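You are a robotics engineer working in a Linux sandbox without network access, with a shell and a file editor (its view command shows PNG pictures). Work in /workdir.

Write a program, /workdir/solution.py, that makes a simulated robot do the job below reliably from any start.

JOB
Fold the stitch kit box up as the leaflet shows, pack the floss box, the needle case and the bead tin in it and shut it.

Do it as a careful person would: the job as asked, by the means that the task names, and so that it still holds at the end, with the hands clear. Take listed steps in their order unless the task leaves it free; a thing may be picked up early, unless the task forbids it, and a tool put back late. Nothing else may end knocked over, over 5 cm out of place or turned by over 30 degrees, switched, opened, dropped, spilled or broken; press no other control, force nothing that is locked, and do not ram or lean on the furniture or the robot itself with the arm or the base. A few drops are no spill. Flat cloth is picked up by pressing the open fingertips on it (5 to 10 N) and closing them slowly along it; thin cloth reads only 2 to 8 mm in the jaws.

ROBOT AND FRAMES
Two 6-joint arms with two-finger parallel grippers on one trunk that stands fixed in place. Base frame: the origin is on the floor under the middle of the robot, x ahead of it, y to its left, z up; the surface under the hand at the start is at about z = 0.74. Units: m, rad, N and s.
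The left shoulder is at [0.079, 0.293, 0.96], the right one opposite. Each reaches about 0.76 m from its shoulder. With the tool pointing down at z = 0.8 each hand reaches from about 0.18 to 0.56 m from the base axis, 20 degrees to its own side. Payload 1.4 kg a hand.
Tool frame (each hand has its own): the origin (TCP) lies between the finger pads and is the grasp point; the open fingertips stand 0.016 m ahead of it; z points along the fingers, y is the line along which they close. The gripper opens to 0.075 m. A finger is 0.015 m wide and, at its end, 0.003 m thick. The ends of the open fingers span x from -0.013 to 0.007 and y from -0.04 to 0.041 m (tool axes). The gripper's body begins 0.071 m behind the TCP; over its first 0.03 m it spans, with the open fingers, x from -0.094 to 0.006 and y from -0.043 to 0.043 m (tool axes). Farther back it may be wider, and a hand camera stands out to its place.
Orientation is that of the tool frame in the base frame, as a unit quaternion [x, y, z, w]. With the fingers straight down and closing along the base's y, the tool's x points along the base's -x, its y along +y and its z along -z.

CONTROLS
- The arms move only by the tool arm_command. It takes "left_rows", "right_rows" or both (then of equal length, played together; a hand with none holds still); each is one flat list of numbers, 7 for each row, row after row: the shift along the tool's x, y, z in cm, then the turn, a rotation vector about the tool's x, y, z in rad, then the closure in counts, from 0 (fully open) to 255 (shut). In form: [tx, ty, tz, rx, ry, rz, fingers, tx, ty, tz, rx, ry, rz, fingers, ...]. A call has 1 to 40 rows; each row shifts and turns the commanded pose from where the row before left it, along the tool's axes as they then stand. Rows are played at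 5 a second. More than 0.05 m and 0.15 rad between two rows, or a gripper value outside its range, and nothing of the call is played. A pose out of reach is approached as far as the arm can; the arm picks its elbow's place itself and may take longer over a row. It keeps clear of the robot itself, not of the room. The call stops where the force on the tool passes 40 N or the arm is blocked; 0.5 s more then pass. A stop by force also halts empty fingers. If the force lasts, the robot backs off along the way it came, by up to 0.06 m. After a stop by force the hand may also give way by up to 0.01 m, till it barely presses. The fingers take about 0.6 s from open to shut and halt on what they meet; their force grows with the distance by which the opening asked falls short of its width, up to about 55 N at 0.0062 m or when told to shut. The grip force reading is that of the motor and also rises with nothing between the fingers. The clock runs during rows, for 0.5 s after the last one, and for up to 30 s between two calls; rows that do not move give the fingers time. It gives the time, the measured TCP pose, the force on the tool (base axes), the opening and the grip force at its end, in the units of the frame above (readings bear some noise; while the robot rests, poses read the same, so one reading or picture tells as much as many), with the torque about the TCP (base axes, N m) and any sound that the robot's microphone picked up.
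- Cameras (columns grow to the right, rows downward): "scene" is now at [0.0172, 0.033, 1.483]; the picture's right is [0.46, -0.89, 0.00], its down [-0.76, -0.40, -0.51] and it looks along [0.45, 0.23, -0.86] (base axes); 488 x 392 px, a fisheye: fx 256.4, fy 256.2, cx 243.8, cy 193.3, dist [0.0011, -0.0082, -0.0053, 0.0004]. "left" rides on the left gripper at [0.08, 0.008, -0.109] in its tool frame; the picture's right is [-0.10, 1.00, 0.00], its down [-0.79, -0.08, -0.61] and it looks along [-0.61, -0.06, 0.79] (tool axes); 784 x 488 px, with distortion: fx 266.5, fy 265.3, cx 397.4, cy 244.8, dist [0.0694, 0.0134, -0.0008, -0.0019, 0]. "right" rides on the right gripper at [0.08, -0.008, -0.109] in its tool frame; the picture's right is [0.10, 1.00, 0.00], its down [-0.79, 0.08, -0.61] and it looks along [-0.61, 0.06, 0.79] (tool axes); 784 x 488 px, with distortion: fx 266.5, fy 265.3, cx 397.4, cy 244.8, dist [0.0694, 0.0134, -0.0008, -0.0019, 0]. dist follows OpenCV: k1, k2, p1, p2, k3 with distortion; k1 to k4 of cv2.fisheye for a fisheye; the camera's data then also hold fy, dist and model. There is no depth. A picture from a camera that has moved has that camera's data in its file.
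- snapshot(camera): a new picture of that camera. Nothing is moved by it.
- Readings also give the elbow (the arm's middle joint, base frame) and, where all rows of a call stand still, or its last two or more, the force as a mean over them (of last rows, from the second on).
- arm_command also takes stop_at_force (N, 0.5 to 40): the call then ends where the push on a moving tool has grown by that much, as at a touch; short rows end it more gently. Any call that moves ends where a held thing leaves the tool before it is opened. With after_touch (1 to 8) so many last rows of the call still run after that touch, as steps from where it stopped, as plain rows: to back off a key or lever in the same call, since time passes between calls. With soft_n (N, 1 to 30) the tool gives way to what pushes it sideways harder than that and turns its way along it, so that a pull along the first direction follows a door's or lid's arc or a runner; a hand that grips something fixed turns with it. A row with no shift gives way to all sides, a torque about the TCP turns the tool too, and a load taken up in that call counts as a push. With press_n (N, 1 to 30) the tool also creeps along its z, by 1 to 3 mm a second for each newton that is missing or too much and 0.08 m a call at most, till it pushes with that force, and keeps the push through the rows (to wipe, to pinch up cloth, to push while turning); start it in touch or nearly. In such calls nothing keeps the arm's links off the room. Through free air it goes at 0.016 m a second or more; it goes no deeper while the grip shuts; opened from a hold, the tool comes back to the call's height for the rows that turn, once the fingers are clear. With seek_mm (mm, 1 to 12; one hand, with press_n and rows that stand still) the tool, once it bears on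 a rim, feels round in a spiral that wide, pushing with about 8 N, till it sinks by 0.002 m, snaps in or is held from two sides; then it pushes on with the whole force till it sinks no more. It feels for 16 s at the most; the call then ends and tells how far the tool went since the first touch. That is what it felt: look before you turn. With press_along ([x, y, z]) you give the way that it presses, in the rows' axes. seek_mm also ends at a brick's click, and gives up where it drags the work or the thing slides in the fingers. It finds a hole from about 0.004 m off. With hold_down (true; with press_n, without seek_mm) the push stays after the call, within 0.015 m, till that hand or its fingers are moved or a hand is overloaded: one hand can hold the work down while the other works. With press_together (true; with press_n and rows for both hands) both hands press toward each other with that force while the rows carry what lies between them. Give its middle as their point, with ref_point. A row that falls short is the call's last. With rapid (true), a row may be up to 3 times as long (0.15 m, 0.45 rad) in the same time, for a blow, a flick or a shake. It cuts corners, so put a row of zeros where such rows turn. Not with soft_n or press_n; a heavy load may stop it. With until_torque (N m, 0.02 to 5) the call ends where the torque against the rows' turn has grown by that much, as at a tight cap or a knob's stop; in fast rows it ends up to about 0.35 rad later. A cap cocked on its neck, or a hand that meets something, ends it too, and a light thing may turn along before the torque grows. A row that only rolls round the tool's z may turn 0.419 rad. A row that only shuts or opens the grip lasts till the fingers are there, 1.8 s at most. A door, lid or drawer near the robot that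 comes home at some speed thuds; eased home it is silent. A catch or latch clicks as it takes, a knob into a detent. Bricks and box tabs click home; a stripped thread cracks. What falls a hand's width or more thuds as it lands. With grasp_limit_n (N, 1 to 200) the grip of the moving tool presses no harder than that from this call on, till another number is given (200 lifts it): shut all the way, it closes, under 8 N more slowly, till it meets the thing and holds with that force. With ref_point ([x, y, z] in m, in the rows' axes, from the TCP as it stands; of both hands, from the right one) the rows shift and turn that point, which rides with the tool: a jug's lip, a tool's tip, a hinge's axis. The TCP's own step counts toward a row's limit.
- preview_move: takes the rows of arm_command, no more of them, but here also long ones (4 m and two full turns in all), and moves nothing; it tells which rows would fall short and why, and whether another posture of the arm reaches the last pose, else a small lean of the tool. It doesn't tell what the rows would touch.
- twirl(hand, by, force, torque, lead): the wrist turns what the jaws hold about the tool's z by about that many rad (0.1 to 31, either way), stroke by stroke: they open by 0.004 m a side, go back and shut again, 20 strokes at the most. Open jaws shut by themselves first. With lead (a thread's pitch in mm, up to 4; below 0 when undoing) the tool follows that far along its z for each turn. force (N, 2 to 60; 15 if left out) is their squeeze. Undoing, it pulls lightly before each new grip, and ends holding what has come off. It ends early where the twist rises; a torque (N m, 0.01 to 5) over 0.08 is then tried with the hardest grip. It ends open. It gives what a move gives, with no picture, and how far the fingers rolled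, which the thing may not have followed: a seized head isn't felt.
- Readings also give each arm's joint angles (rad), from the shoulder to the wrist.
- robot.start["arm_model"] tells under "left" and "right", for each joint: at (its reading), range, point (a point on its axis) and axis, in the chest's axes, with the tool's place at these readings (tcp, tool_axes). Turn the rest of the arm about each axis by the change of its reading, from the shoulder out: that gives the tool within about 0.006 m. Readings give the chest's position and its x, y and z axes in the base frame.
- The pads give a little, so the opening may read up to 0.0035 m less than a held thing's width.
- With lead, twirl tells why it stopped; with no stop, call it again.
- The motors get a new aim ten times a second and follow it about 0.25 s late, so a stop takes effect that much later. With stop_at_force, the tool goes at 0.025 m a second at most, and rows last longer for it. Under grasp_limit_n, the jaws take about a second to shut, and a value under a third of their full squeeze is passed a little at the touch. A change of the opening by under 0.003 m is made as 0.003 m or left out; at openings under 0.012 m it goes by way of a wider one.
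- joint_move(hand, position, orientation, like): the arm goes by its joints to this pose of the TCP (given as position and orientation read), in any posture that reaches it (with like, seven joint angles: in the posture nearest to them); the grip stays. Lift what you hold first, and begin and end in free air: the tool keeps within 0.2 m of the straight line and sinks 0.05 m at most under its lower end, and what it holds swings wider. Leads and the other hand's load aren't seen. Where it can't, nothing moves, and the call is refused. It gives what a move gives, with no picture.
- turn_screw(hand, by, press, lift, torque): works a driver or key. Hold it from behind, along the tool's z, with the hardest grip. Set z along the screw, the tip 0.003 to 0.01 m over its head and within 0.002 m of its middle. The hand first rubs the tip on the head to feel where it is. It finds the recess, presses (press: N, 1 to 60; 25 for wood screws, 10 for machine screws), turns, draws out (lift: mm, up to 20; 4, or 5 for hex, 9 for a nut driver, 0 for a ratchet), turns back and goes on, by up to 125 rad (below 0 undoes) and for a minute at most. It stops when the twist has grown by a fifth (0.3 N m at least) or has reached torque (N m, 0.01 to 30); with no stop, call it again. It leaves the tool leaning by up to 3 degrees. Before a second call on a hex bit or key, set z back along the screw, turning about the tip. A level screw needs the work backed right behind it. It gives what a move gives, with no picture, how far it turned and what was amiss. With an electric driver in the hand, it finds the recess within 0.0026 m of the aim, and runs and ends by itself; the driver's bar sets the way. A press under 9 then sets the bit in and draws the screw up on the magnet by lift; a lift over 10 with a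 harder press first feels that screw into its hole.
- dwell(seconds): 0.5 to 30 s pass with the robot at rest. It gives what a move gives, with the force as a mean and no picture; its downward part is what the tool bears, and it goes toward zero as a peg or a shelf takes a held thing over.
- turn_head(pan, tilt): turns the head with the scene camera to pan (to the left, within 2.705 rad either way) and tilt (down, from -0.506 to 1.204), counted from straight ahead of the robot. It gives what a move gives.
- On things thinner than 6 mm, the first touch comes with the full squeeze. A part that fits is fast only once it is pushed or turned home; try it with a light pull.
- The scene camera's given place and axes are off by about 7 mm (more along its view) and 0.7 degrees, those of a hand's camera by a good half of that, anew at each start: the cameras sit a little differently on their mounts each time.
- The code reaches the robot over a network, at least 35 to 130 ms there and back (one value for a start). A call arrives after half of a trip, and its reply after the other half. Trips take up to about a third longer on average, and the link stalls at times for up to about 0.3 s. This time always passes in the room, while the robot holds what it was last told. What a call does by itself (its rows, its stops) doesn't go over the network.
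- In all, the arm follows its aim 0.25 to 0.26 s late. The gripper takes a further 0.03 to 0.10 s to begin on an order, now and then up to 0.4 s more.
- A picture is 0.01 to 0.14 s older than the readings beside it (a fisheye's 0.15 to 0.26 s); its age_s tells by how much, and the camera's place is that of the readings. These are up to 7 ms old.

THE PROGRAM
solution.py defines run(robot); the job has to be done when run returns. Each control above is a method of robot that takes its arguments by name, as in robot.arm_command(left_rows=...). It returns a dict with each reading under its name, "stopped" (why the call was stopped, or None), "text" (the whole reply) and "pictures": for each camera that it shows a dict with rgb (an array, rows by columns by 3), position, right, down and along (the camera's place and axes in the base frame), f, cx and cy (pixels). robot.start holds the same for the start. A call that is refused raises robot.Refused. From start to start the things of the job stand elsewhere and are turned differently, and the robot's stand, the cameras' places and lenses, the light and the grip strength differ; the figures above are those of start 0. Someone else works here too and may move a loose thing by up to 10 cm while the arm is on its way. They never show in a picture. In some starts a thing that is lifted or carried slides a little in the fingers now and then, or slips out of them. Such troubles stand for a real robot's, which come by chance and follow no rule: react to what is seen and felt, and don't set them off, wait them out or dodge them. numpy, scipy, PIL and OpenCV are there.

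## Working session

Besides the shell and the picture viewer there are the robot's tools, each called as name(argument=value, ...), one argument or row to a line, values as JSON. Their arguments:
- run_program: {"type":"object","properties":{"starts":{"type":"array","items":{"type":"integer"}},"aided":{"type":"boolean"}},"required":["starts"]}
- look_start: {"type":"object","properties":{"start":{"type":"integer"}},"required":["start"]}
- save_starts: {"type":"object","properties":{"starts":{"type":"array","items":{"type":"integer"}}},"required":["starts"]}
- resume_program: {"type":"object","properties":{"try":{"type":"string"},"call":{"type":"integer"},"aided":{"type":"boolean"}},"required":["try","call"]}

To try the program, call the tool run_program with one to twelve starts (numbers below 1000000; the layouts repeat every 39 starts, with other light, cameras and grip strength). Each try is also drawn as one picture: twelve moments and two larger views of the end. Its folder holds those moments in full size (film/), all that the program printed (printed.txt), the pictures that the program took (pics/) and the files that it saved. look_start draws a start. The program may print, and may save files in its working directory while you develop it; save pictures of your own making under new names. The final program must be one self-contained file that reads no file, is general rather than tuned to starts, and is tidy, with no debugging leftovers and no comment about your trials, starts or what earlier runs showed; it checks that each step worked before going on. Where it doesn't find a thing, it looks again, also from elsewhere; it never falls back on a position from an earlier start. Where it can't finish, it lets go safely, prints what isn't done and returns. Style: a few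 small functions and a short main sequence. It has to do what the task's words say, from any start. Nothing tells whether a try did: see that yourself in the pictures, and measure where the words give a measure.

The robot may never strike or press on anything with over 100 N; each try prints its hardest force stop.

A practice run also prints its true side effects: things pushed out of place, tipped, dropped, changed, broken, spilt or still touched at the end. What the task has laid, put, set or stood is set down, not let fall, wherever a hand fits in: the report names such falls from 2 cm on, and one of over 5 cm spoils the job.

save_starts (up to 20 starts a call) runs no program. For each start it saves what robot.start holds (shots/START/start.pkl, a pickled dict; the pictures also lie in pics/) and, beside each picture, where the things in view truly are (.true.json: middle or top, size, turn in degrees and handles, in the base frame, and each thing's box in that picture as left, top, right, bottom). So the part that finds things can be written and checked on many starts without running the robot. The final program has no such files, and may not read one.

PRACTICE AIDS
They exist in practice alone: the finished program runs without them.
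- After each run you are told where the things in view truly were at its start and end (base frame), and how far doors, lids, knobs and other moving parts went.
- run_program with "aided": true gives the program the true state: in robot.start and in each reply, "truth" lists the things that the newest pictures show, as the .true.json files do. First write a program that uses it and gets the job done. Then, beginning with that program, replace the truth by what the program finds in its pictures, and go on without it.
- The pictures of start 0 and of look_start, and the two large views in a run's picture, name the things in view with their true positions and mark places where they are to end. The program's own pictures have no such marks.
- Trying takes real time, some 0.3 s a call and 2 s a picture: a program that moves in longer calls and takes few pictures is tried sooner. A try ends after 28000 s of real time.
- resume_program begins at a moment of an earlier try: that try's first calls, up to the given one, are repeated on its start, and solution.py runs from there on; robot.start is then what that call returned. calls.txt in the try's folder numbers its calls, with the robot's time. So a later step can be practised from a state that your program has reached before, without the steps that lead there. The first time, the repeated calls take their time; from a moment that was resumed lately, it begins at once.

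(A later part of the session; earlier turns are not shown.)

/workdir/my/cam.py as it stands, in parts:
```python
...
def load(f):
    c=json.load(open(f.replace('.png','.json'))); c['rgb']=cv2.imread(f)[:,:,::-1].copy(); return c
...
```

```bash
cd /workdir; ls; ls my runs; cat my/lib1.py; echo ------; head -80 runs/011_start27/printed.txt
```

```text
my
pics
runs
shots
solution.py
start0
my:
a.png
b.png
cam.py
geo.py
kin.py
lib0.py
lib1.py
rect.npy
scenes.png
sheet.py
t1.py
t2.py
t3.py
t4.py
tab.py

runs:
003_start0
004_start0
005_start0
006_start4
007_start4
008_start4
009_start27
010_start27
011_start27
import numpy as np, cv2, pickle
from scipy.spatial.transform import Rotation as Rot
np.set_printoptions(precision=1,suppress=True,linewidth=200)
def unit(v): v=np.asarray(v,float); return v/np.linalg.norm(v)
def rot(axis,deg): return Rot.from_rotvec(unit(axis)*np.radians(deg)).as_matrix()
def tool_R(zdir, ydir):
    z=unit(zdir); y=np.array(ydir,float); y=unit(y-z*(y@z))
    return np.column_stack([np.cross(y,z),y,z])
def mk(R,p):
    T=np.eye(4);T[:3,:3]=R;T[:3,3]=p;return T
def tip(R,p,off=(0,0,0.016)): return mk(R,np.asarray(p)-R@np.asarray(off))
SHORT={'left side':'LS','right side':'RS','left front ear':'LFE','right front ear':'RFE','left back ear':'LBE','right back ear':'RBE','front wall':'FW','wall top':'WT','inner wall':'IW','back wall':'BW','lid':'LID','lid flap':'FL','left lid wing':'LW','right lid wing':'RW'}
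class Bot:
    def __init__(s,robot):
        s.r=robot; s.last=robot.start; s.cmd={h:s.pose(h) for h in('left','right')}
        s.grip={h:255*(1-s.last[h+'_grip_width']/0.075) if s.last[h+'_grip_width']<0.074 else 0 for h in s.cmd}; s.truth={}; s.note(robot.start); s.log=[]
    def note(s,r):
        for t in r.get('truth',[]): s.truth[t['name']]=t
        s.seen={t['name'] for t in r.get('truth',[])}
    def pose(s,h): return mk(Rot.from_quat(s.last[h+'_orientation']).as_matrix(),s.last[h+'_position'])
    def box(s):
        b=s.truth['stitch kit box']; return mk(rot([0,0,1],b['yaw']),b['centre'][:2]+[0.74])
    def rows(s,T,targets,ns):
        out=[]
        for (T1,g),n in zip(targets,ns):
            rv=Rot.from_matrix(T[:3,:3].T@T1[:3,:3]).as_rotvec()/n; d=(T1[:3,3]-T[:3,3])/n; R=T[:3,:3]
            for i in range(n):
                out.append(list(R.T@d*100)+list(rv)+[g]); R=R@Rot.from_rotvec(rv).as_matrix()
            T=T1
        return out
    def go(s,left=None,right=None,step=0.03,turn=0.12,wait=0,tag=None,**kw):
        paths={}
        for h,p in(('left',left),('right',right)):
            if p is None: continue
            p=p if isinstance(p,list) else [p]; q=[];g=s.grip[h]
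            for e in p:
                if isinstance(e,tuple): e,g=e
                q.append((e,g))
            paths[h]=q
        m=max(len(p) for p in paths.values()); ns=np.ones(m,int)
        for h,p in paths.items():
            p+=[p[-1]]*(m-len(p)); T=s.cmd[h]
            for i,(T1,g) in enumerate(p):
                ns[i]=max(ns[i],np.ceil(np.linalg.norm(T1[:3,3]-T[:3,3])/step-1e-6),np.ceil(Rot.from_matrix(T[:3,:3].T@T1[:3,:3]).magnitude()/turn-1e-6)); T=T1
        R={h:s.rows(s.cmd[h],p,ns)+[[0]*6+[p[-1][1]]]*wait for h,p in paths.items()}
        n=len(next(iter(R.values())))
        for i in range(0,n,40):
            r=s.r.arm_command(**{h+'_rows':[float(x) for row in v[i:i+40] for x in row] for h,v in R.items()},**kw)
            s.last=r; s.note(r)
            odd=[l for l in r['text'].split('\n') if not l.startswith(('left_','right_','time_s','chest','head','left joints','right joints','truth'))]
            if odd: print('   >>',' | '.join(odd)[:400])
            bad=r['stopped'] or 'out of reach' in r['text']
            if bad: break
        for h,p in paths.items():
            s.cmd[h]=s.pose(h) if bad or 'press_n' in kw else p[-1][0]; s.grip[h]=p[-1][1]
        s.log.append(({h:s.cmd[h].copy() for h in s.cmd},{k:v for k,v in r.items() if k not in('pictures','text')}))
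        if tag is not None: s.show(tag,list(paths))
        return r
    def show(s,tag,hands=()):
        o=f"{tag:10s} t={s.last['time_s']:.0f}"
        for h in hands:
            T=s.pose(h); e=(s.cmd[h][:3,3]-T[:3,3])*1000
            o+=f" {h[0]}:tip{(T[:3,3]+T[:3,2]*0.016)*1000-[0,0,740]} e{e} F{np.array(s.last[h+'_ft_force'])} w{s.last[h+'_grip_width']*1000:.0f}"
        if 'stitch kit box' in s.truth:
            b=s.truth['stitch kit box']; o+=f" | box {np.array(b['centre'])*1000-[0,0,740]} {b['yaw']:.0f} t{b['tilt']:.0f}"
            for n,k in SHORT.items():
                t=s.truth.get('stitch kit box '+n)
                if t and abs(t['now'])>0.6: o+=f" {k}{t['now']:.0f}"+('' if t['name'] in s.seen else '?')
        print(o)
    def snap(s,c):
        r=s.r.snapshot(camera=c); s.note(r); return r['pictures'][c]
------
above      t=5 l:tip[469.8 177.8  61. ] e[ 2.1  1.4 -1. ] F[-9.2  2.   0.5] w75 r:tip[ 359.5 -101.3  122. ] e[ 0.6  1.2 -2. ] F[-2.9 -0.4  0.8] w75 | box [454. 148.   1.] 4 t0
press      t=7 l:tip[451.4 195.9   1.4] e[ -0.8   1.9 -21.4] F[-4.  -0.2  9.7] w75 | box [454. 148.   1.] 4 t0
drag       t=9 l:tip[437.9 191.7   3. ] e[-49.6   5.9 -22.7] F[ 7.3 -1.1  3.9] w75 | box [447. 148.   1.] 4 t0
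up         t=11 l:tip[404.3 196.5  57.3] e[1.1 1.5 2.7] F[-5.8  1.9 -0.1] w75 | box [443. 148.   2.] 5 t0
   >> left hand out of reach, approached as far as the arm can: row 4 (row 4: the arm would meet the robot's body; short by 0.005 m and 0.0 rad)
down       t=16 l:tip[300.1 134.9  16.8] e[0. 0. 0.] F[ 0.6 -0.5  1.5] w50 | box [443. 148.   2.] 5 t0
in         t=17 l:tip[342.2 141.7  -3.8] e[ 6.8 -1.9 -3.5] F[-7.4  1.8  7.3] w50 | box [443. 148.   2.] 5 t0
up         t=19 l:tip[342.9 144.4  15.4] e[ 5.8 -4.5  7. ] F[-2.1  0.2 -3.3] w50 | box [445. 148.   7.] 5 t2
close      t=21 l:tip[334.3 138.6  10.3] e[-0.9 -0.2 -0.3] F[ 0.1 -0.6  2.1] w0 | box [471. 151.   2.] 5 t0
a45        t=23 l:tip[338.6 140.2  10.6] e[ 1.4 -1.1  0.4] F[-0.9  0.9  1.1] w0 | box [471. 151.   2.] 5 t0
[-1.63, 0.7, 1.57] [0.03, 0.03, 0.02] 0.0
open       t=25 l:tip[354.4 139.6  32. ] e[-13.4  -0.2 -19.8] F[-0.1  0.6  6.8] w74 | box [471. 151.   2.] 5 t0
wait       t=30 l:tip[354.4 139.6  32. ] e[-13.4  -0.2 -19.8] F[-1.3  1.9  7.3] w74 | box [471. 151.   2.] 5 t0
shut       t=32 l:tip[343.  138.4  13.3] e[-2.8  0.5 -2.1] F[ 0.3  0.  -0.6] w0 | box [471. 151.   2.] 5 t0
a70        t=34 l:tip[346.9 141.5  13.9] e[ 1.7 -1.7  2.7] F[ 0.1 -0.1  0. ] w0 | box [471. 151.   2.] 5 t0
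[-0.87, 0.02, -1.55] [0.04, -0.03, 0.03] 0.0
open       t=36 l:tip[347.6 140.7  15.2] e[ 1.  -0.8  1.3] F[-0.5  0.  -0.6] w75 | box [471. 151.   2.] 5 t0
wait       t=41 l:tip[347.6 140.6  15.2] e[ 1.  -0.7  1.3] F[-0.7 -0.8 -0.2] w75 | box [471. 151.   2.] 5 t0
shut       t=43 l:tip[347.4 140.5  15.2] e[ 1.2 -0.6  1.3] F[-0.4 -0.2 -0.9] w0 | box [471. 151.   2.] 5 t0
a90        t=45 l:tip[356.6 140.8  19.2] e[ 0.4 -0.3 -1.2] F[-2.9  1.5  1.3] w0 | box [471. 151.   2.] 5 t0
[-2.94, 1.26, 1.19] [0.03, -0.01, 0.01] 0.0
open       t=47 l:tip[357.7 140.4  19.2] e[-0.8  0.1 -1.2] F[-0.5 -0.4  1. ] w75 | box [471. 151.   2.] 5 t0
wait       t=52 l:tip[357.6 140.5  19.2] e[-0.7 -0.  -1.2] F[-0.3 -0.9 -0.2] w75 | box [471. 151.   2.] 5 t0
shut       t=54 l:tip[357.3 140.8  18.9] e[-0.4 -0.2 -0.9] F[-0.1  0.6  0. ] w0 | box [471. 151.   2.] 5 t0
a110       t=55 l:tip[365.9 141.7  17.9] e[-0.7 -0.4 -1.4] F[-2.6  0.5  0.8] w0 | box [471. 151.   2.] 5 t0
[-3.77, 1.3, 0.79] [0.03, -0.04, -0.02] 0.0
open       t=57 l:tip[366.6 141.8  18. ] e[-1.4 -0.5 -1.5] F[-2.7  1.2 -0.3] w75 | box [471. 151.   2.] 5 t0
wait       t=62 l:tip[366.8 141.8  18. ] e[-1.6 -0.5 -1.5] F[-2.2  0.5 -0.2] w75 | box [471. 151.   2.] 5 t0
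shut       t=64 l:tip[366.9 141.5  18.2] e[-1.7 -0.2 -1.7] F[-1.4  0.5 -0.9] w0 | box [471. 151.   2.] 5 t0
   >> left hand out of reach, approached as far as the arm can: row 3 (row 3: joint 4 at its end (1 is at the shoulder); short by 0.004 m and 0.07 rad)
a130       t=65 l:tip[370.2 142.6  13.9] e[0. 0. 0.] F[-8.6  3.4  2.2] w0 | box [471. 151.   2.] 5 t0
Traceback (most recent call last):
  File "solution.py", line 91, in run
    b.go(left=(arc(top),255),step=0.01,tag=f'a{top}',wait=3);print(b.last['left_mean force'],b.last['left_wrist_torque'],b.last['left_grip_width']);b.snap('right')
                                                                   ~~~~~~^^^^^^^^^^^^^^^^^^^
KeyError: 'left_mean force'
```

```bash
cd /workdir; cat my/cam.py; echo -----; cat my/kin.py; echo -----; cat my/sheet.py; echo ----; tail -60 solution.py; python3 my/sheet.py 11; ls runs/011_start27/pics
```

```text
import numpy as np, cv2, json
from scipy.spatial.transform import Rotation as Rot
def load(f):
    c=json.load(open(f.replace('.png','.json'))); c['rgb']=cv2.imread(f)[:,:,::-1].copy(); return c
def campose(c):
    R=np.column_stack([c['right'],c['down'],c['along']]); U,_,V=np.linalg.svd(R)
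    T=np.eye(4);T[:3,:3]=U@V;T[:3,3]=c['position'];return T
def proj(c,T,P):
    q=(np.asarray(P)-T[:3,3])@T[:3,:3]
    x,y,z=q[...,0],q[...,1],q[...,2]; d=c['dist']
    if c['model']=='fisheye':
        r=np.hypot(x,y)+1e-12; t=np.arctan2(r,z); s=t*(1+d[0]*t**2+d[1]*t**4+d[2]*t**6+d[3]*t**8)/r
        a,b=x*s,y*s
    else:
        z=np.maximum(z,1e-3);x=x/z;y=y/z;r2=x*x+y*y;k=1+d[0]*r2+d[1]*r2**2+d[4]*r2**3
        a=x*k+2*d[2]*x*y+d[3]*(r2+2*x*x); b=y*k+d[2]*(r2+2*y*y)+2*d[3]*x*y
    return np.stack([a*c['f']+c['cx'],b*c['fy']+c['cy']],-1)
def boxT(x,y,yaw,z=0.743):
    T=np.eye(4);T[:3,:3]=Rot.from_euler('z',yaw,degrees=True).as_matrix();T[:3,3]=[x,y,z];return T
def rectify(c,T,B,s=3,ur=(-160,160),vr=(-200,320)):
    # picture x = v, picture y = u
    v,u=np.meshgrid(np.arange(vr[0]*s,vr[1]*s)/s/1000,np.arange(ur[0]*s,ur[1]*s)/s/1000)
    P=np.stack([u,v,0*u],-1)@B[:3,:3].T+B[:3,3]
    m=proj(c,T,P).astype(np.float32)
    return cv2.remap(c['rgb'],m[...,0],m[...,1],cv2.INTER_CUBIC)
-----
import numpy as np, pickle
from scipy.spatial.transform import Rotation as Rot
IDX=[0,1,3,4,5,6]
def rodr(a,t):
    K=np.array([[0,-a[2],a[1]],[a[2],0,-a[0]],[-a[1],a[0],0]]);return np.eye(3)+np.sin(t)*K+(1-np.cos(t))*K@K
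class Arm:
    def __init__(s,m):
        s.at=np.array(m['at'])[IDX];s.lim=np.array(m['range'])[IDX];s.pt=np.array(m['point'])[IDX]+[0,0,0.96]
        s.ax=np.array(m['axis'])[IDX];s.ax/=np.linalg.norm(s.ax,axis=1)[:,None]
        s.T=np.eye(4);U,_,V=np.linalg.svd(np.array(m['tool_axes']).T);s.T[:3,:3]=U@V;s.T[:3,3]=np.array(m['tcp'])+[0,0,0.96]
    def fk(s,q):
        A=np.eye(4);P=[];X=[]
        for i in range(6):
            P.append(A[:3,:3]@s.pt[i]+A[:3,3]);X.append(A[:3,:3]@s.ax[i])
            D=np.eye(4);D[:3,:3]=rodr(s.ax[i],q[i]-s.at[i]);D[:3,3]=s.pt[i]-D[:3,:3]@s.pt[i];A=A@D
        T=A@s.T;P=np.array(P);X=np.array(X)
        return T,np.vstack([np.cross(X,T[:3,3]-P).T,X.T]),P
    def ik(s,T,q=None):
        q=np.array([0.5,0.9,1.1,0.6,1.57,0]) if q is None else q.copy()
        for i in range(40):
            A,J,_=s.fk(q);e=np.r_[T[:3,3]-A[:3,3],Rot.from_matrix(T[:3,:3]@A[:3,:3].T).as_rotvec()*0.2];J=J*np.array([1,1,1,.2,.2,.2])[:,None]
            if np.linalg.norm(e)<1e-4:break
            d=J.T@np.linalg.solve(J@J.T+1e-4*np.eye(6),e);q=np.clip(q+d/max(1,abs(d).max()/0.4),s.lim[:,0],s.lim[:,1])
        return q,np.linalg.norm(e),np.minimum(q-s.lim[:,0],s.lim[:,1]-q).min()
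d=pickle.load(open('/workdir/shots/0/start.pkl','rb'))
ARM={h:Arm(d['arm_model'][h]) for h in('left','right')}
-----
import sys,glob,cv2,numpy as np
# usage: sheet.py run [pattern] [cols] [first] [count]
d=glob.glob(f'runs/{int(sys.argv[1]):03d}_*')[0] if sys.argv[1].isdigit() else sys.argv[1]
pat=sys.argv[2] if len(sys.argv)>2 else '*'
cols=int(sys.argv[3]) if len(sys.argv)>3 else 3
fs=[f for f in sorted(glob.glob(f'{d}/pics/*{pat}*.png'.replace('***','*'))) if '/000_' not in f]
a=int(sys.argv[4]) if len(sys.argv)>4 else 0
fs=fs[a:][:int(sys.argv[5]) if len(sys.argv)>5 else 12]
W,H=(784,488) if cols<3 else (600,374) if cols==3 else (450,280)
ims=[]
for f in fs:
    im=cv2.imread(f)
    if 'scene' in f:
        im=im[76:316,52:436]
    else: im=cv2.rotate(im,cv2.ROTATE_180)
    im=cv2.resize(im,(W,H),interpolation=cv2.INTER_CUBIC if 'scene' in f else cv2.INTER_AREA)
    g=min(2.0,200/np.percentile(im,95)); im=cv2.convertScaleAbs(im,alpha=g)
    cv2.putText(im,f.split('/')[-1][:-4],(5,18),0,0.6,(0,255,255),2);ims.append(im)
while len(ims)%cols: ims.append(np.zeros_like(ims[0]))
cv2.imwrite('my/a.png',np.vstack([np.hstack(ims[i:i+cols]) for i in range(0,len(ims),cols)]))
----
            paths[h]=q
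        m=max(len(p) for p in paths.values()); ns=np.ones(m,int)
        for h,p in paths.items():
            p+=[p[-1]]*(m-len(p)); T=s.cmd[h]
            for i,(T1,g) in enumerate(p):
                ns[i]=max(ns[i],np.ceil(np.linalg.norm(T1[:3,3]-T[:3,3])/step-1e-6),np.ceil(Rot.from_matrix(T[:3,:3].T@T1[:3,:3]).magnitude()/turn-1e-6)); T=T1
        R={h:s.rows(s.cmd[h],p,ns)+[[0]*6+[p[-1][1]]]*wait for h,p in paths.items()}
        n=len(next(iter(R.values())))
        for i in range(0,n,40):
            r=s.r.arm_command(**{h+'_rows':[float(x) for row in v[i:i+40] for x in row] for h,v in R.items()},**kw)
            s.last=r; s.note(r)
            odd=[l for l in r['text'].split('\n') if not l.startswith(('left_','right_','time_s','chest','head','left joints','right joints','truth'))]
            if odd: print('   >>',' | '.join(odd)[:400])
            bad=r['stopped'] or 'out of reach' in r['text']
            if bad: break
        for h,p in paths.items():
            s.cmd[h]=s.pose(h) if bad or 'press_n' in kw else p[-1][0]; s.grip[h]=p[-1][1]
        s.log.append(({h:s.cmd[h].copy() for h in s.cmd},{k:v for k,v in r.items() if k not in('pictures','text')}))
        if tag is not None: s.show(tag,list(paths))
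        return r
    def show(s,tag,hands=()):
        o=f"{tag:10s} t={s.last['time_s']:.0f}"
        for h in hands:
            T=s.pose(h); e=(s.cmd[h][:3,3]-T[:3,3])*1000
            o+=f" {h[0]}:tip{(T[:3,3]+T[:3,2]*0.016)*1000-[0,0,740]} e{e} F{np.array(s.last[h+'_ft_force'])} w{s.last[h+'_grip_width']*1000:.0f}"
        if 'stitch kit box' in s.truth:
            b=s.truth['stitch kit box']; o+=f" | box {np.array(b['centre'])*1000-[0,0,740]} {b['yaw']:.0f} t{b['tilt']:.0f}"
            for n,k in SHORT.items():
                t=s.truth.get('stitch kit box '+n)
                if t and abs(t['now'])>0.6: o+=f" {k}{t['now']:.0f}"+('' if t['name'] in s.seen else '?')
        print(o)
    def snap(s,c):
        r=s.r.snapshot(camera=c); s.note(r); return r['pictures'][c]
def run(robot):
    b=Bot(robot); W=lambda u,v,z: (b.box()@[u/1000,v/1000,z/1000,1])[:3]
    D=tool_R([0,0,-1],[0,1,0])
    robot.turn_head(pan=0.2,tilt=1.15)
    b.go(left=(tip(D,W(20,30,60)),0),right=(tip(rot([1,0,0],50)@D,[0.36,-0.1,0.86]),0),tag='above')
    p=W(0,50,-20)
    b.go(left=tip(D,p+[0,0,0.03]));b.go(left=tip(D,p),step=0.01,tag='press')
    b.go(left=tip(rot([0,0,1],-4)@D,p+[-0.065,0.0,0]),step=0.01,tag='drag')
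    b.go(left=tip(D,p+[-0.045,0.0,0.08]),tag='up')
    B=b.box(); V=lambda u,v,z: (B@[u/1000,v/1000,z/1000,1])[:3]
    RA=lambda al: B[:3,:3]@rot([0,1,0],-al)@rot([0,0,1],-90)@D
    o=(0,-0.025,0.016)
    b.go(left=(tip(RA(45),V(-160,0,30),o),85))
    b.go(left=tip(RA(45),V(-160,0,-25),o),step=0.01,tag='down')
    b.go(left=tip(RA(45),V(-112,0,-25),o),step=0.01,tag='in');b.snap('left')
    b.go(left=tip(RA(45),V(-112,0,5),o),step=0.01,tag='up');b.snap('left')
    b.go(left=[(tip(RA(45),V(-110,0,10),(0,-0.025*(1-k/5),0.016)),85+170*k/5) for k in range(1,6)],wait=3,tag='close');b.snap('left');b.snap('right')
    arc=lambda a,r=24,dz=-6: tip(RA(90-a),V(-86.5-r*np.cos(np.radians(a)),0,dz+r*np.sin(np.radians(a))))
    for top in (45,70,90,110,130):
        b.go(left=(arc(top),255),step=0.01,tag=f'a{top}',wait=3);print(b.last['left_mean force'],b.last['left_wrist_torque'],b.last['left_grip_width']);b.snap('right')
        b.go(left=(arc(top),0),wait=3,tag='open')
        b.go(left=b.cmd['left'],wait=20,tag='wait')
        b.go(left=(arc(top),255),wait=3,tag='shut')
    b.go(left=(arc(130),0),wait=3,tag='open')
    b.go(left=(arc(100,90),0),wait=3,tag='off')
    b.go(left=b.cmd['left'],wait=38,tag='wait')
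    b.snap('right')
000_left.json
000_left.png
000_right.json
000_right.png
000_scene.json
000_scene.png
013_left.json
013_left.png
015_left.json
015_left.png
017_left.json
017_left.png
018_right.json
018_right.png
021_right.json
021_right.png
027_right.json
027_right.png
034_right.json
034_right.png
040_right.json
040_right.png
```

View /workdir/my/a.png

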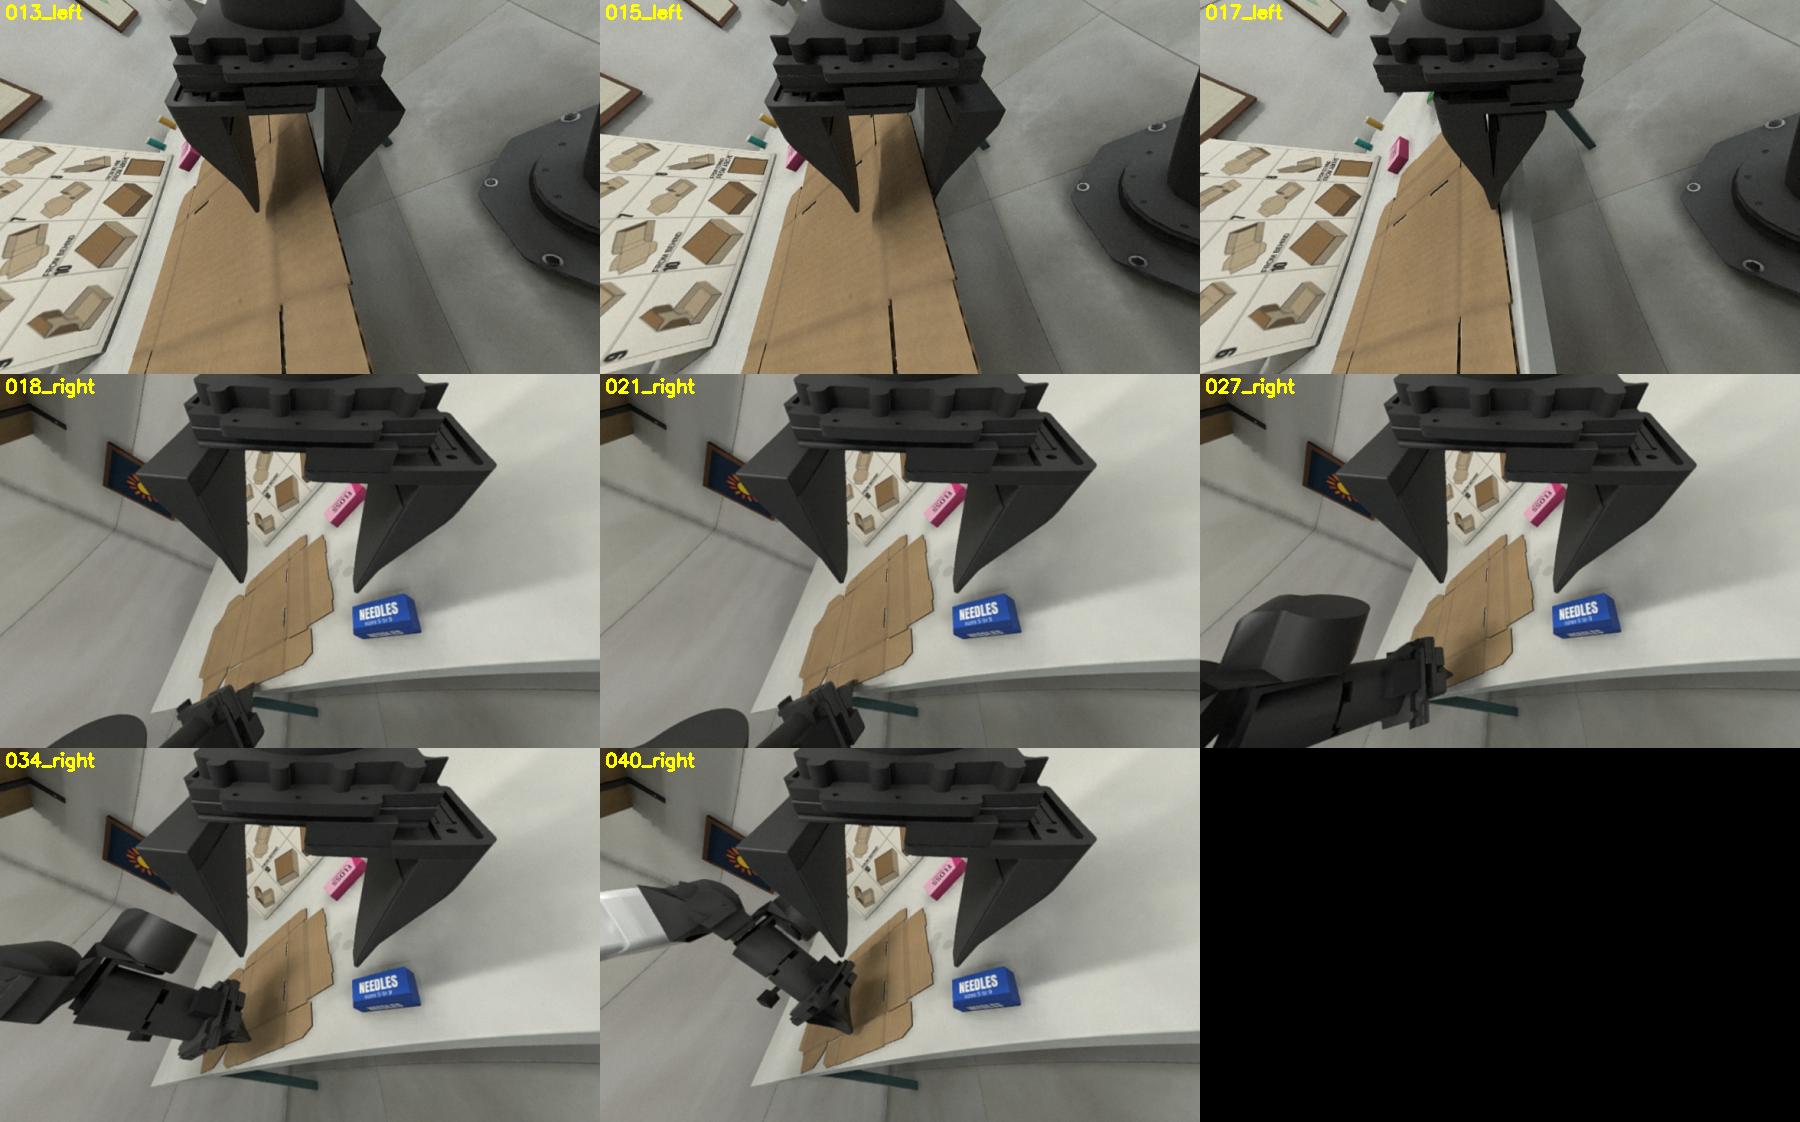

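View /workdir/start0/pics/000_scene.png

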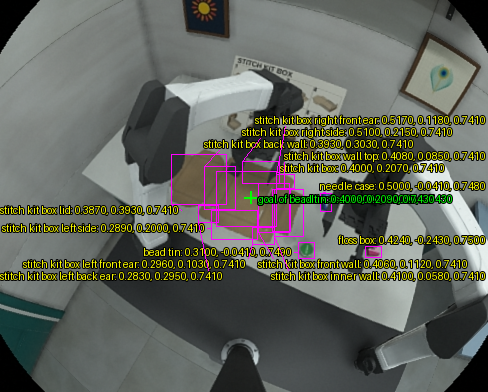

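```bash
cd /workdir; cat > my/lay.py <<'E'
import json,glob,numpy as np,pickle
EDGE=dict(zip(range(39),[190,230,228,226,212,328,266,192,230,194,314,282,224,184,220,274,226,228,234,180,232,188,272,232,276,230,226,318,184,202,226,280,228,226,228,222,272,290,222]))
def truth(s):
    T={}
    for f in glob.glob(f'/workdir/shots/{s}/pics/*.true.json'):
        d=json.load(open(f)); d=d if isinstance(d,list) else d.get('things',d)
        for t in d: T[t['name']]=t
    return T
if __name__=='__main__':
  for s in range(39):
    T=truth(s); b=T['stitch kit box']; c=np.array(b['centre'][:2]); a=np.radians(b['yaw']); R=np.array([[np.cos(a),-np.sin(a)],[np.sin(a),np.cos(a)]])
    o=f"{s:2d} e{EDGE[s]} box{(c*1000).round().astype(int)} {b['yaw']:5.0f} "
    for n in('floss box','needle case','bead tin','leaflet'):
        if n in T:
            p=np.array(T[n]['centre'][:2]); o+=f" {n[:1]}{(p*1000).round().astype(int)}"+(f"uv{((p-c)@R*1000).round().astype(int)}" if n!='leaflet' else f"{T[n].get('yaw',0):.0f}")
    print(o)
E
python3 my/lay.py; python3 -c "
import sys;sys.path.insert(0,'my');import lay,json
for k,v in lay.truth(0).items(): print(json.dumps(v)[:420])"|head -12
```

```text
 0 e190 box[400 207]     4  f[ 424 -243]uv[  -7 -451] n[500 -41]uv[  82 -254] b[310 -41]uv[-107 -241]
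 1 e230 box[372  85]   -22  f[ 577 -222]uv[ 305 -208] n[ 286 -151]uv[   9 -251] b[ 451 -123]uv[ 151 -163]
 2 e228 box[344  82]     1  f[550 -66]uv[ 203 -152] n[ 501 -220]uv[ 152 -305] b[ 312 -303]uv[ -39 -384]
 3 e226 box[391 101]   -38  f[ 485 -161]uv[ 235 -149] n[ 320 -216]uv[ 139 -294] b[ 400 -180]uv[ 180 -216]
 4 e212 box[436  48]    -1  f[ 277 -214]uv[-154 -265] n[ 373 -355]uv[ -56 -404] b[ 365 -244]uv[ -66 -293]
 5 e328 box[474 173]    39  f[518 -90]uv[-131 -232] n[690  23]uv[  73 -253] b[361 -33]uv[-217  -89]
 6 e266 box[471 145]    24  f[ 636 -158]uv[  27 -344] n[ 434 -105]uv[-135 -213] b[ 342 -144]uv[-235 -212]
 7 e192 box[418 210]     6  f[ 633 -119]uv[ 179 -350] n[ 318 -102]uv[-132 -300] b[ 391 -194]uv[ -69 -399]
 8 e230 box[447 -24]    36  f[ 490 -265]uv[-107 -220] n[ 280 -359]uv[-332 -173] b[ 319 -206]uv[-211  -72]
 9 e194 box[367  91]     5  f[ 341 -247]uv[ -55 -334] n[ 264 -377]uv[-143 -457] b[ 438 -185]uv[  47 -281]
10 e314 box[488 161]    20  f[420 -67]uv[-142 -191] n[658   4]uv[ 106 -206] b[672 -85]uv[  89 -294]
11 e282 box[509  22]    27  f[ 452 -234]uv[-167 -202] n[ 637 -171]uv[  26 -230] b[ 351 -145]uv[-217  -77]
12 e224 box[363 211]    22  f[503 -19]uv[  44 -266] n[ 366 -115]uv[-119 -303] b[ 637 -164]uv[ 114 -450]
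13 e184 box[438 245]   -20  f[462 -70]uv[ 130 -288] n[372 -24]uv[  30 -275] b[ 249 -107]uv[ -57 -395]
14 e220 box[393 156]    26  f[ 517 -236]uv[ -60 -407] n[353 -98]uv[-147 -211] b[ 496 -156]uv[ -44 -326]
15 e274 box[428  12]   -12  f[ 314 -220]uv[ -63 -251] n[ 446 -365]uv[  96 -365] b[ 522 -304]uv[ 158 -290]
16 e226 box[462 213]   -24  f[570 -56]uv[ 208 -202] n[449 -35]uv[  89 -232] b[320  -9]uv[ -39 -261]
17 e228 box[440 143]     8  f[ 488 -224]uv[  -4 -370] n[460 -94]uv[ -13 -237] b[613 -78]uv[ 141 -243]
18 e234 box[448 201]    16  f[ 516 -163]uv[ -35 -369] n[463 -30]uv[ -49 -226] b[354 -32]uv[-155 -198]
19 e180 box[433  48]    -1  f[ 342 -232]uv[ -86 -282] n[ 529 -203]uv[ 100 -249] b[ 316 -334]uv[-110 -384]
20 e232 box[450 145]   -14  f[ 421 -183]uv[  51 -325] n[ 438 -327]uv[ 103 -461] b[ 568 -167]uv[ 190 -274]
21 e188 box[363 151]   161  f[ 555 -205]uv[-297  274] n[ 439 -165]uv[-175  274] b[ 285 -236]uv[-52 391]
22 e272 box[513 205]    26  f[565 -49]uv[ -65 -251] n[343 -73]uv[-275 -175] b[ 371 -221]uv[-314 -321]
23 e232 box[386  -4]   -24  f[ 481 -320]uv[ 215 -250] n[ 355 -272]uv[  81 -257] b[ 571 -189]uv[244 -94]
24 e276 box[443 183]    43  f[ 625 -120]uv[ -74 -346] n[496 -91]uv[-148 -237] b[ 435 -248]uv[-300 -310]
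25 e230 box[412 194]  -150  f[ 589 -162]uv[ 25 397] n[ 301 -124]uv[255 220] b[313 -21]uv[193 137]
26 e226 box[390  34]    -1  f[ 516 -209]uv[ 130 -241] n[ 390 -197]uv[   4 -231] b[ 410 -298]uv[  26 -332]
27 e318 box[454 148]     4  f[590 -75]uv[ 120 -232] n[372 -95]uv[ -99 -237] b[ 465 -136]uv[  -9 -284]
28 e184 box[363 304]  -178  f[ 354 -146]uv[ 25 449] n[633 -51]uv[-257  364] b[376 -31]uv[ -1 335]
29 e202 box[350  64]  -142  f[ 269 -297]uv[286 235] n[ 456 -246]uv[107 310] b[ 281 -165]uv[195 138]
30 e226 box[438 141]    -8  f[ 599 -104]uv[ 194 -220] n[ 396 -176]uv[   3 -320] b[ 595 -220]uv[ 206 -336]
31 e280 box[480  60]    19  f[ 587 -350]uv[ -32 -422] n[ 515 -200]uv[ -52 -257] b[ 402 -189]uv[-155 -210]
32 e228 box[417 144]   -38  f[ 501 -234]uv[ 299 -246] n[ 401 -206]uv[ 203 -286] b[ 390 -119]uv[ 141 -224]
33 e226 box[405 108]   -25  f[542 -70]uv[ 199 -103] n[ 444 -215]uv[ 172 -276] b[ 282 -113]uv[ -18 -252]
34 e228 box[414 286]    -1  f[624 -72]uv[ 216 -354] n[ 372 -207]uv[ -33 -494] b[490  59]uv[  80 -226]
35 e222 box[425 194]   -22  f[523 -47]uv[ 181 -187] n[632 -23]uv[ 273 -124] b[443 -39]uv[ 104 -209]
36 e272 box[515 222]   -10  f[ 470 -132]uv[  17 -356] n[436 -21]uv[ -36 -253] b[320 -30]uv[-148 -282]
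37 e290 box[498  76]    15  f[ 533 -292]uv[ -61 -365] n[ 345 -235]uv[-228 -261] b[ 377 -118]uv[-167 -156]
38 e222 box[498  37]     7  f[ 507 -214]uv[ -22 -250] n[ 295 -190]uv[-229 -201] b[ 403 -211]uv[-125 -235]
{"name": "stitch kit box", "centre": [0.4, 0.207, 0.741], "size": [0.173, 0.143, 0.003], "yaw": 4.0, "tilt": 0, "foot_top_z": [0.74, 0.743], "box": [358, 63, 506, 231]}
{"name": "floss box", "centre": [0.424, -0.243, 0.75], "size": [0.075, 0.042, 0.02], "yaw": 23.0, "tilt": 0, "foot_top_z": [0.74, 0.76], "box": [-16, 164, 114, 238]}
{"name": "stitch kit box inside", "top": [0.4, 0.209, 0.743], "size": [0.146, 0.106], "yaw": 4.0}
{"name": "needle case", "centre": [0.5, -0.041, 0.748], "size": [0.06, 0.032, 0.017], "yaw": -158.0, "tilt": 0, "foot_top_z": [0.74, 0.757], "box": [232, 223, 285, 266]}
{"name": "bead tin", "centre": [0.31, -0.041, 0.749], "size": [0.044, 0.044, 0.018], "yaw": 11.0, "tilt": 0, "foot_top_z": [0.74, 0.758], "box": [140, 58, 212, 119]}
{"name": "stitch kit box left side", "centre": [0.289, 0.2, 0.741], "moves": "turns", "axis": [-0.07, 1.0, 0.0], "pivot": [0.313, 0.201, 0.741], "now": 0.0, "shut_open": [90.0, 0.0], "box": [348, -9, 510, 90]}
{"name": "stitch kit box front wall", "centre": [0.406, 0.112, 0.741], "moves": "turns", "axis": [-1.0, -0.07, 0.0], "pivot": [0.405, 0.136, 0.741], "now": -0.0, "shut_open": [90.0, 0.0], "box": [311, 89, 388, 235]}
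{"name": "stitch kit box left front ear", "centre": [0.296, 0.103, 0.741], "handles": [[0.307, 0.081, 0.741]], "moves": "turns", "axis": [-1.0, -0.07, 0.0], "pivot": [0.293, 0.132, 0.741], "now": -0.0, "shut_open": [90.0, 0.0], "box": [289, 27, 362, 97]}
{"name": "stitch kit box wall top", "centre": [0.408, 0.085, 0.741], "moves": "turns", "axis": [-1.0, -0.07, 0.0], "pivot": [0.408, 0.088, 0.741], "now": -0.0, "shut_open": [90.0, 0.0], "box": [308, 101, 354, 233]}
{"name": "stitch kit box inner wall", "centre": [0.41, 0.058, 0.741], "handles": [[0.411, 0.042, 0.741]], "moves": "turns", "axis": [-1.0, -0.07, 0.0], "pivot": [0.408, 0.081, 0.741], "now": 0.0, "shut_open": [90.0, 0.0], "box": [266, 100, 349, 234]}
{"name": "stitch kit box back wall", "centre": [0.393, 0.303, 0.741], "moves": "turns", "axis": [1.0, 0.07, 0.0], "pivot": [0.395, 0.279, 0.741], "now": -0.0, "shut_open": [90.0, 0.0], "box": [491, 52, 562, 218]}
{"name": "stitch kit box left back ear", "centre": [0.283, 0.295, 0.741], "handles": [[0.291, 0.316, 0.741]], "moves": "turns", "axis": [1.0, 0.07, 0.0], "pivot": [0.284, 0.268, 0.741], "now": 0.0, "shut_open": [90.0, 0.0], "box": [503, -21, 581, 60]}
```

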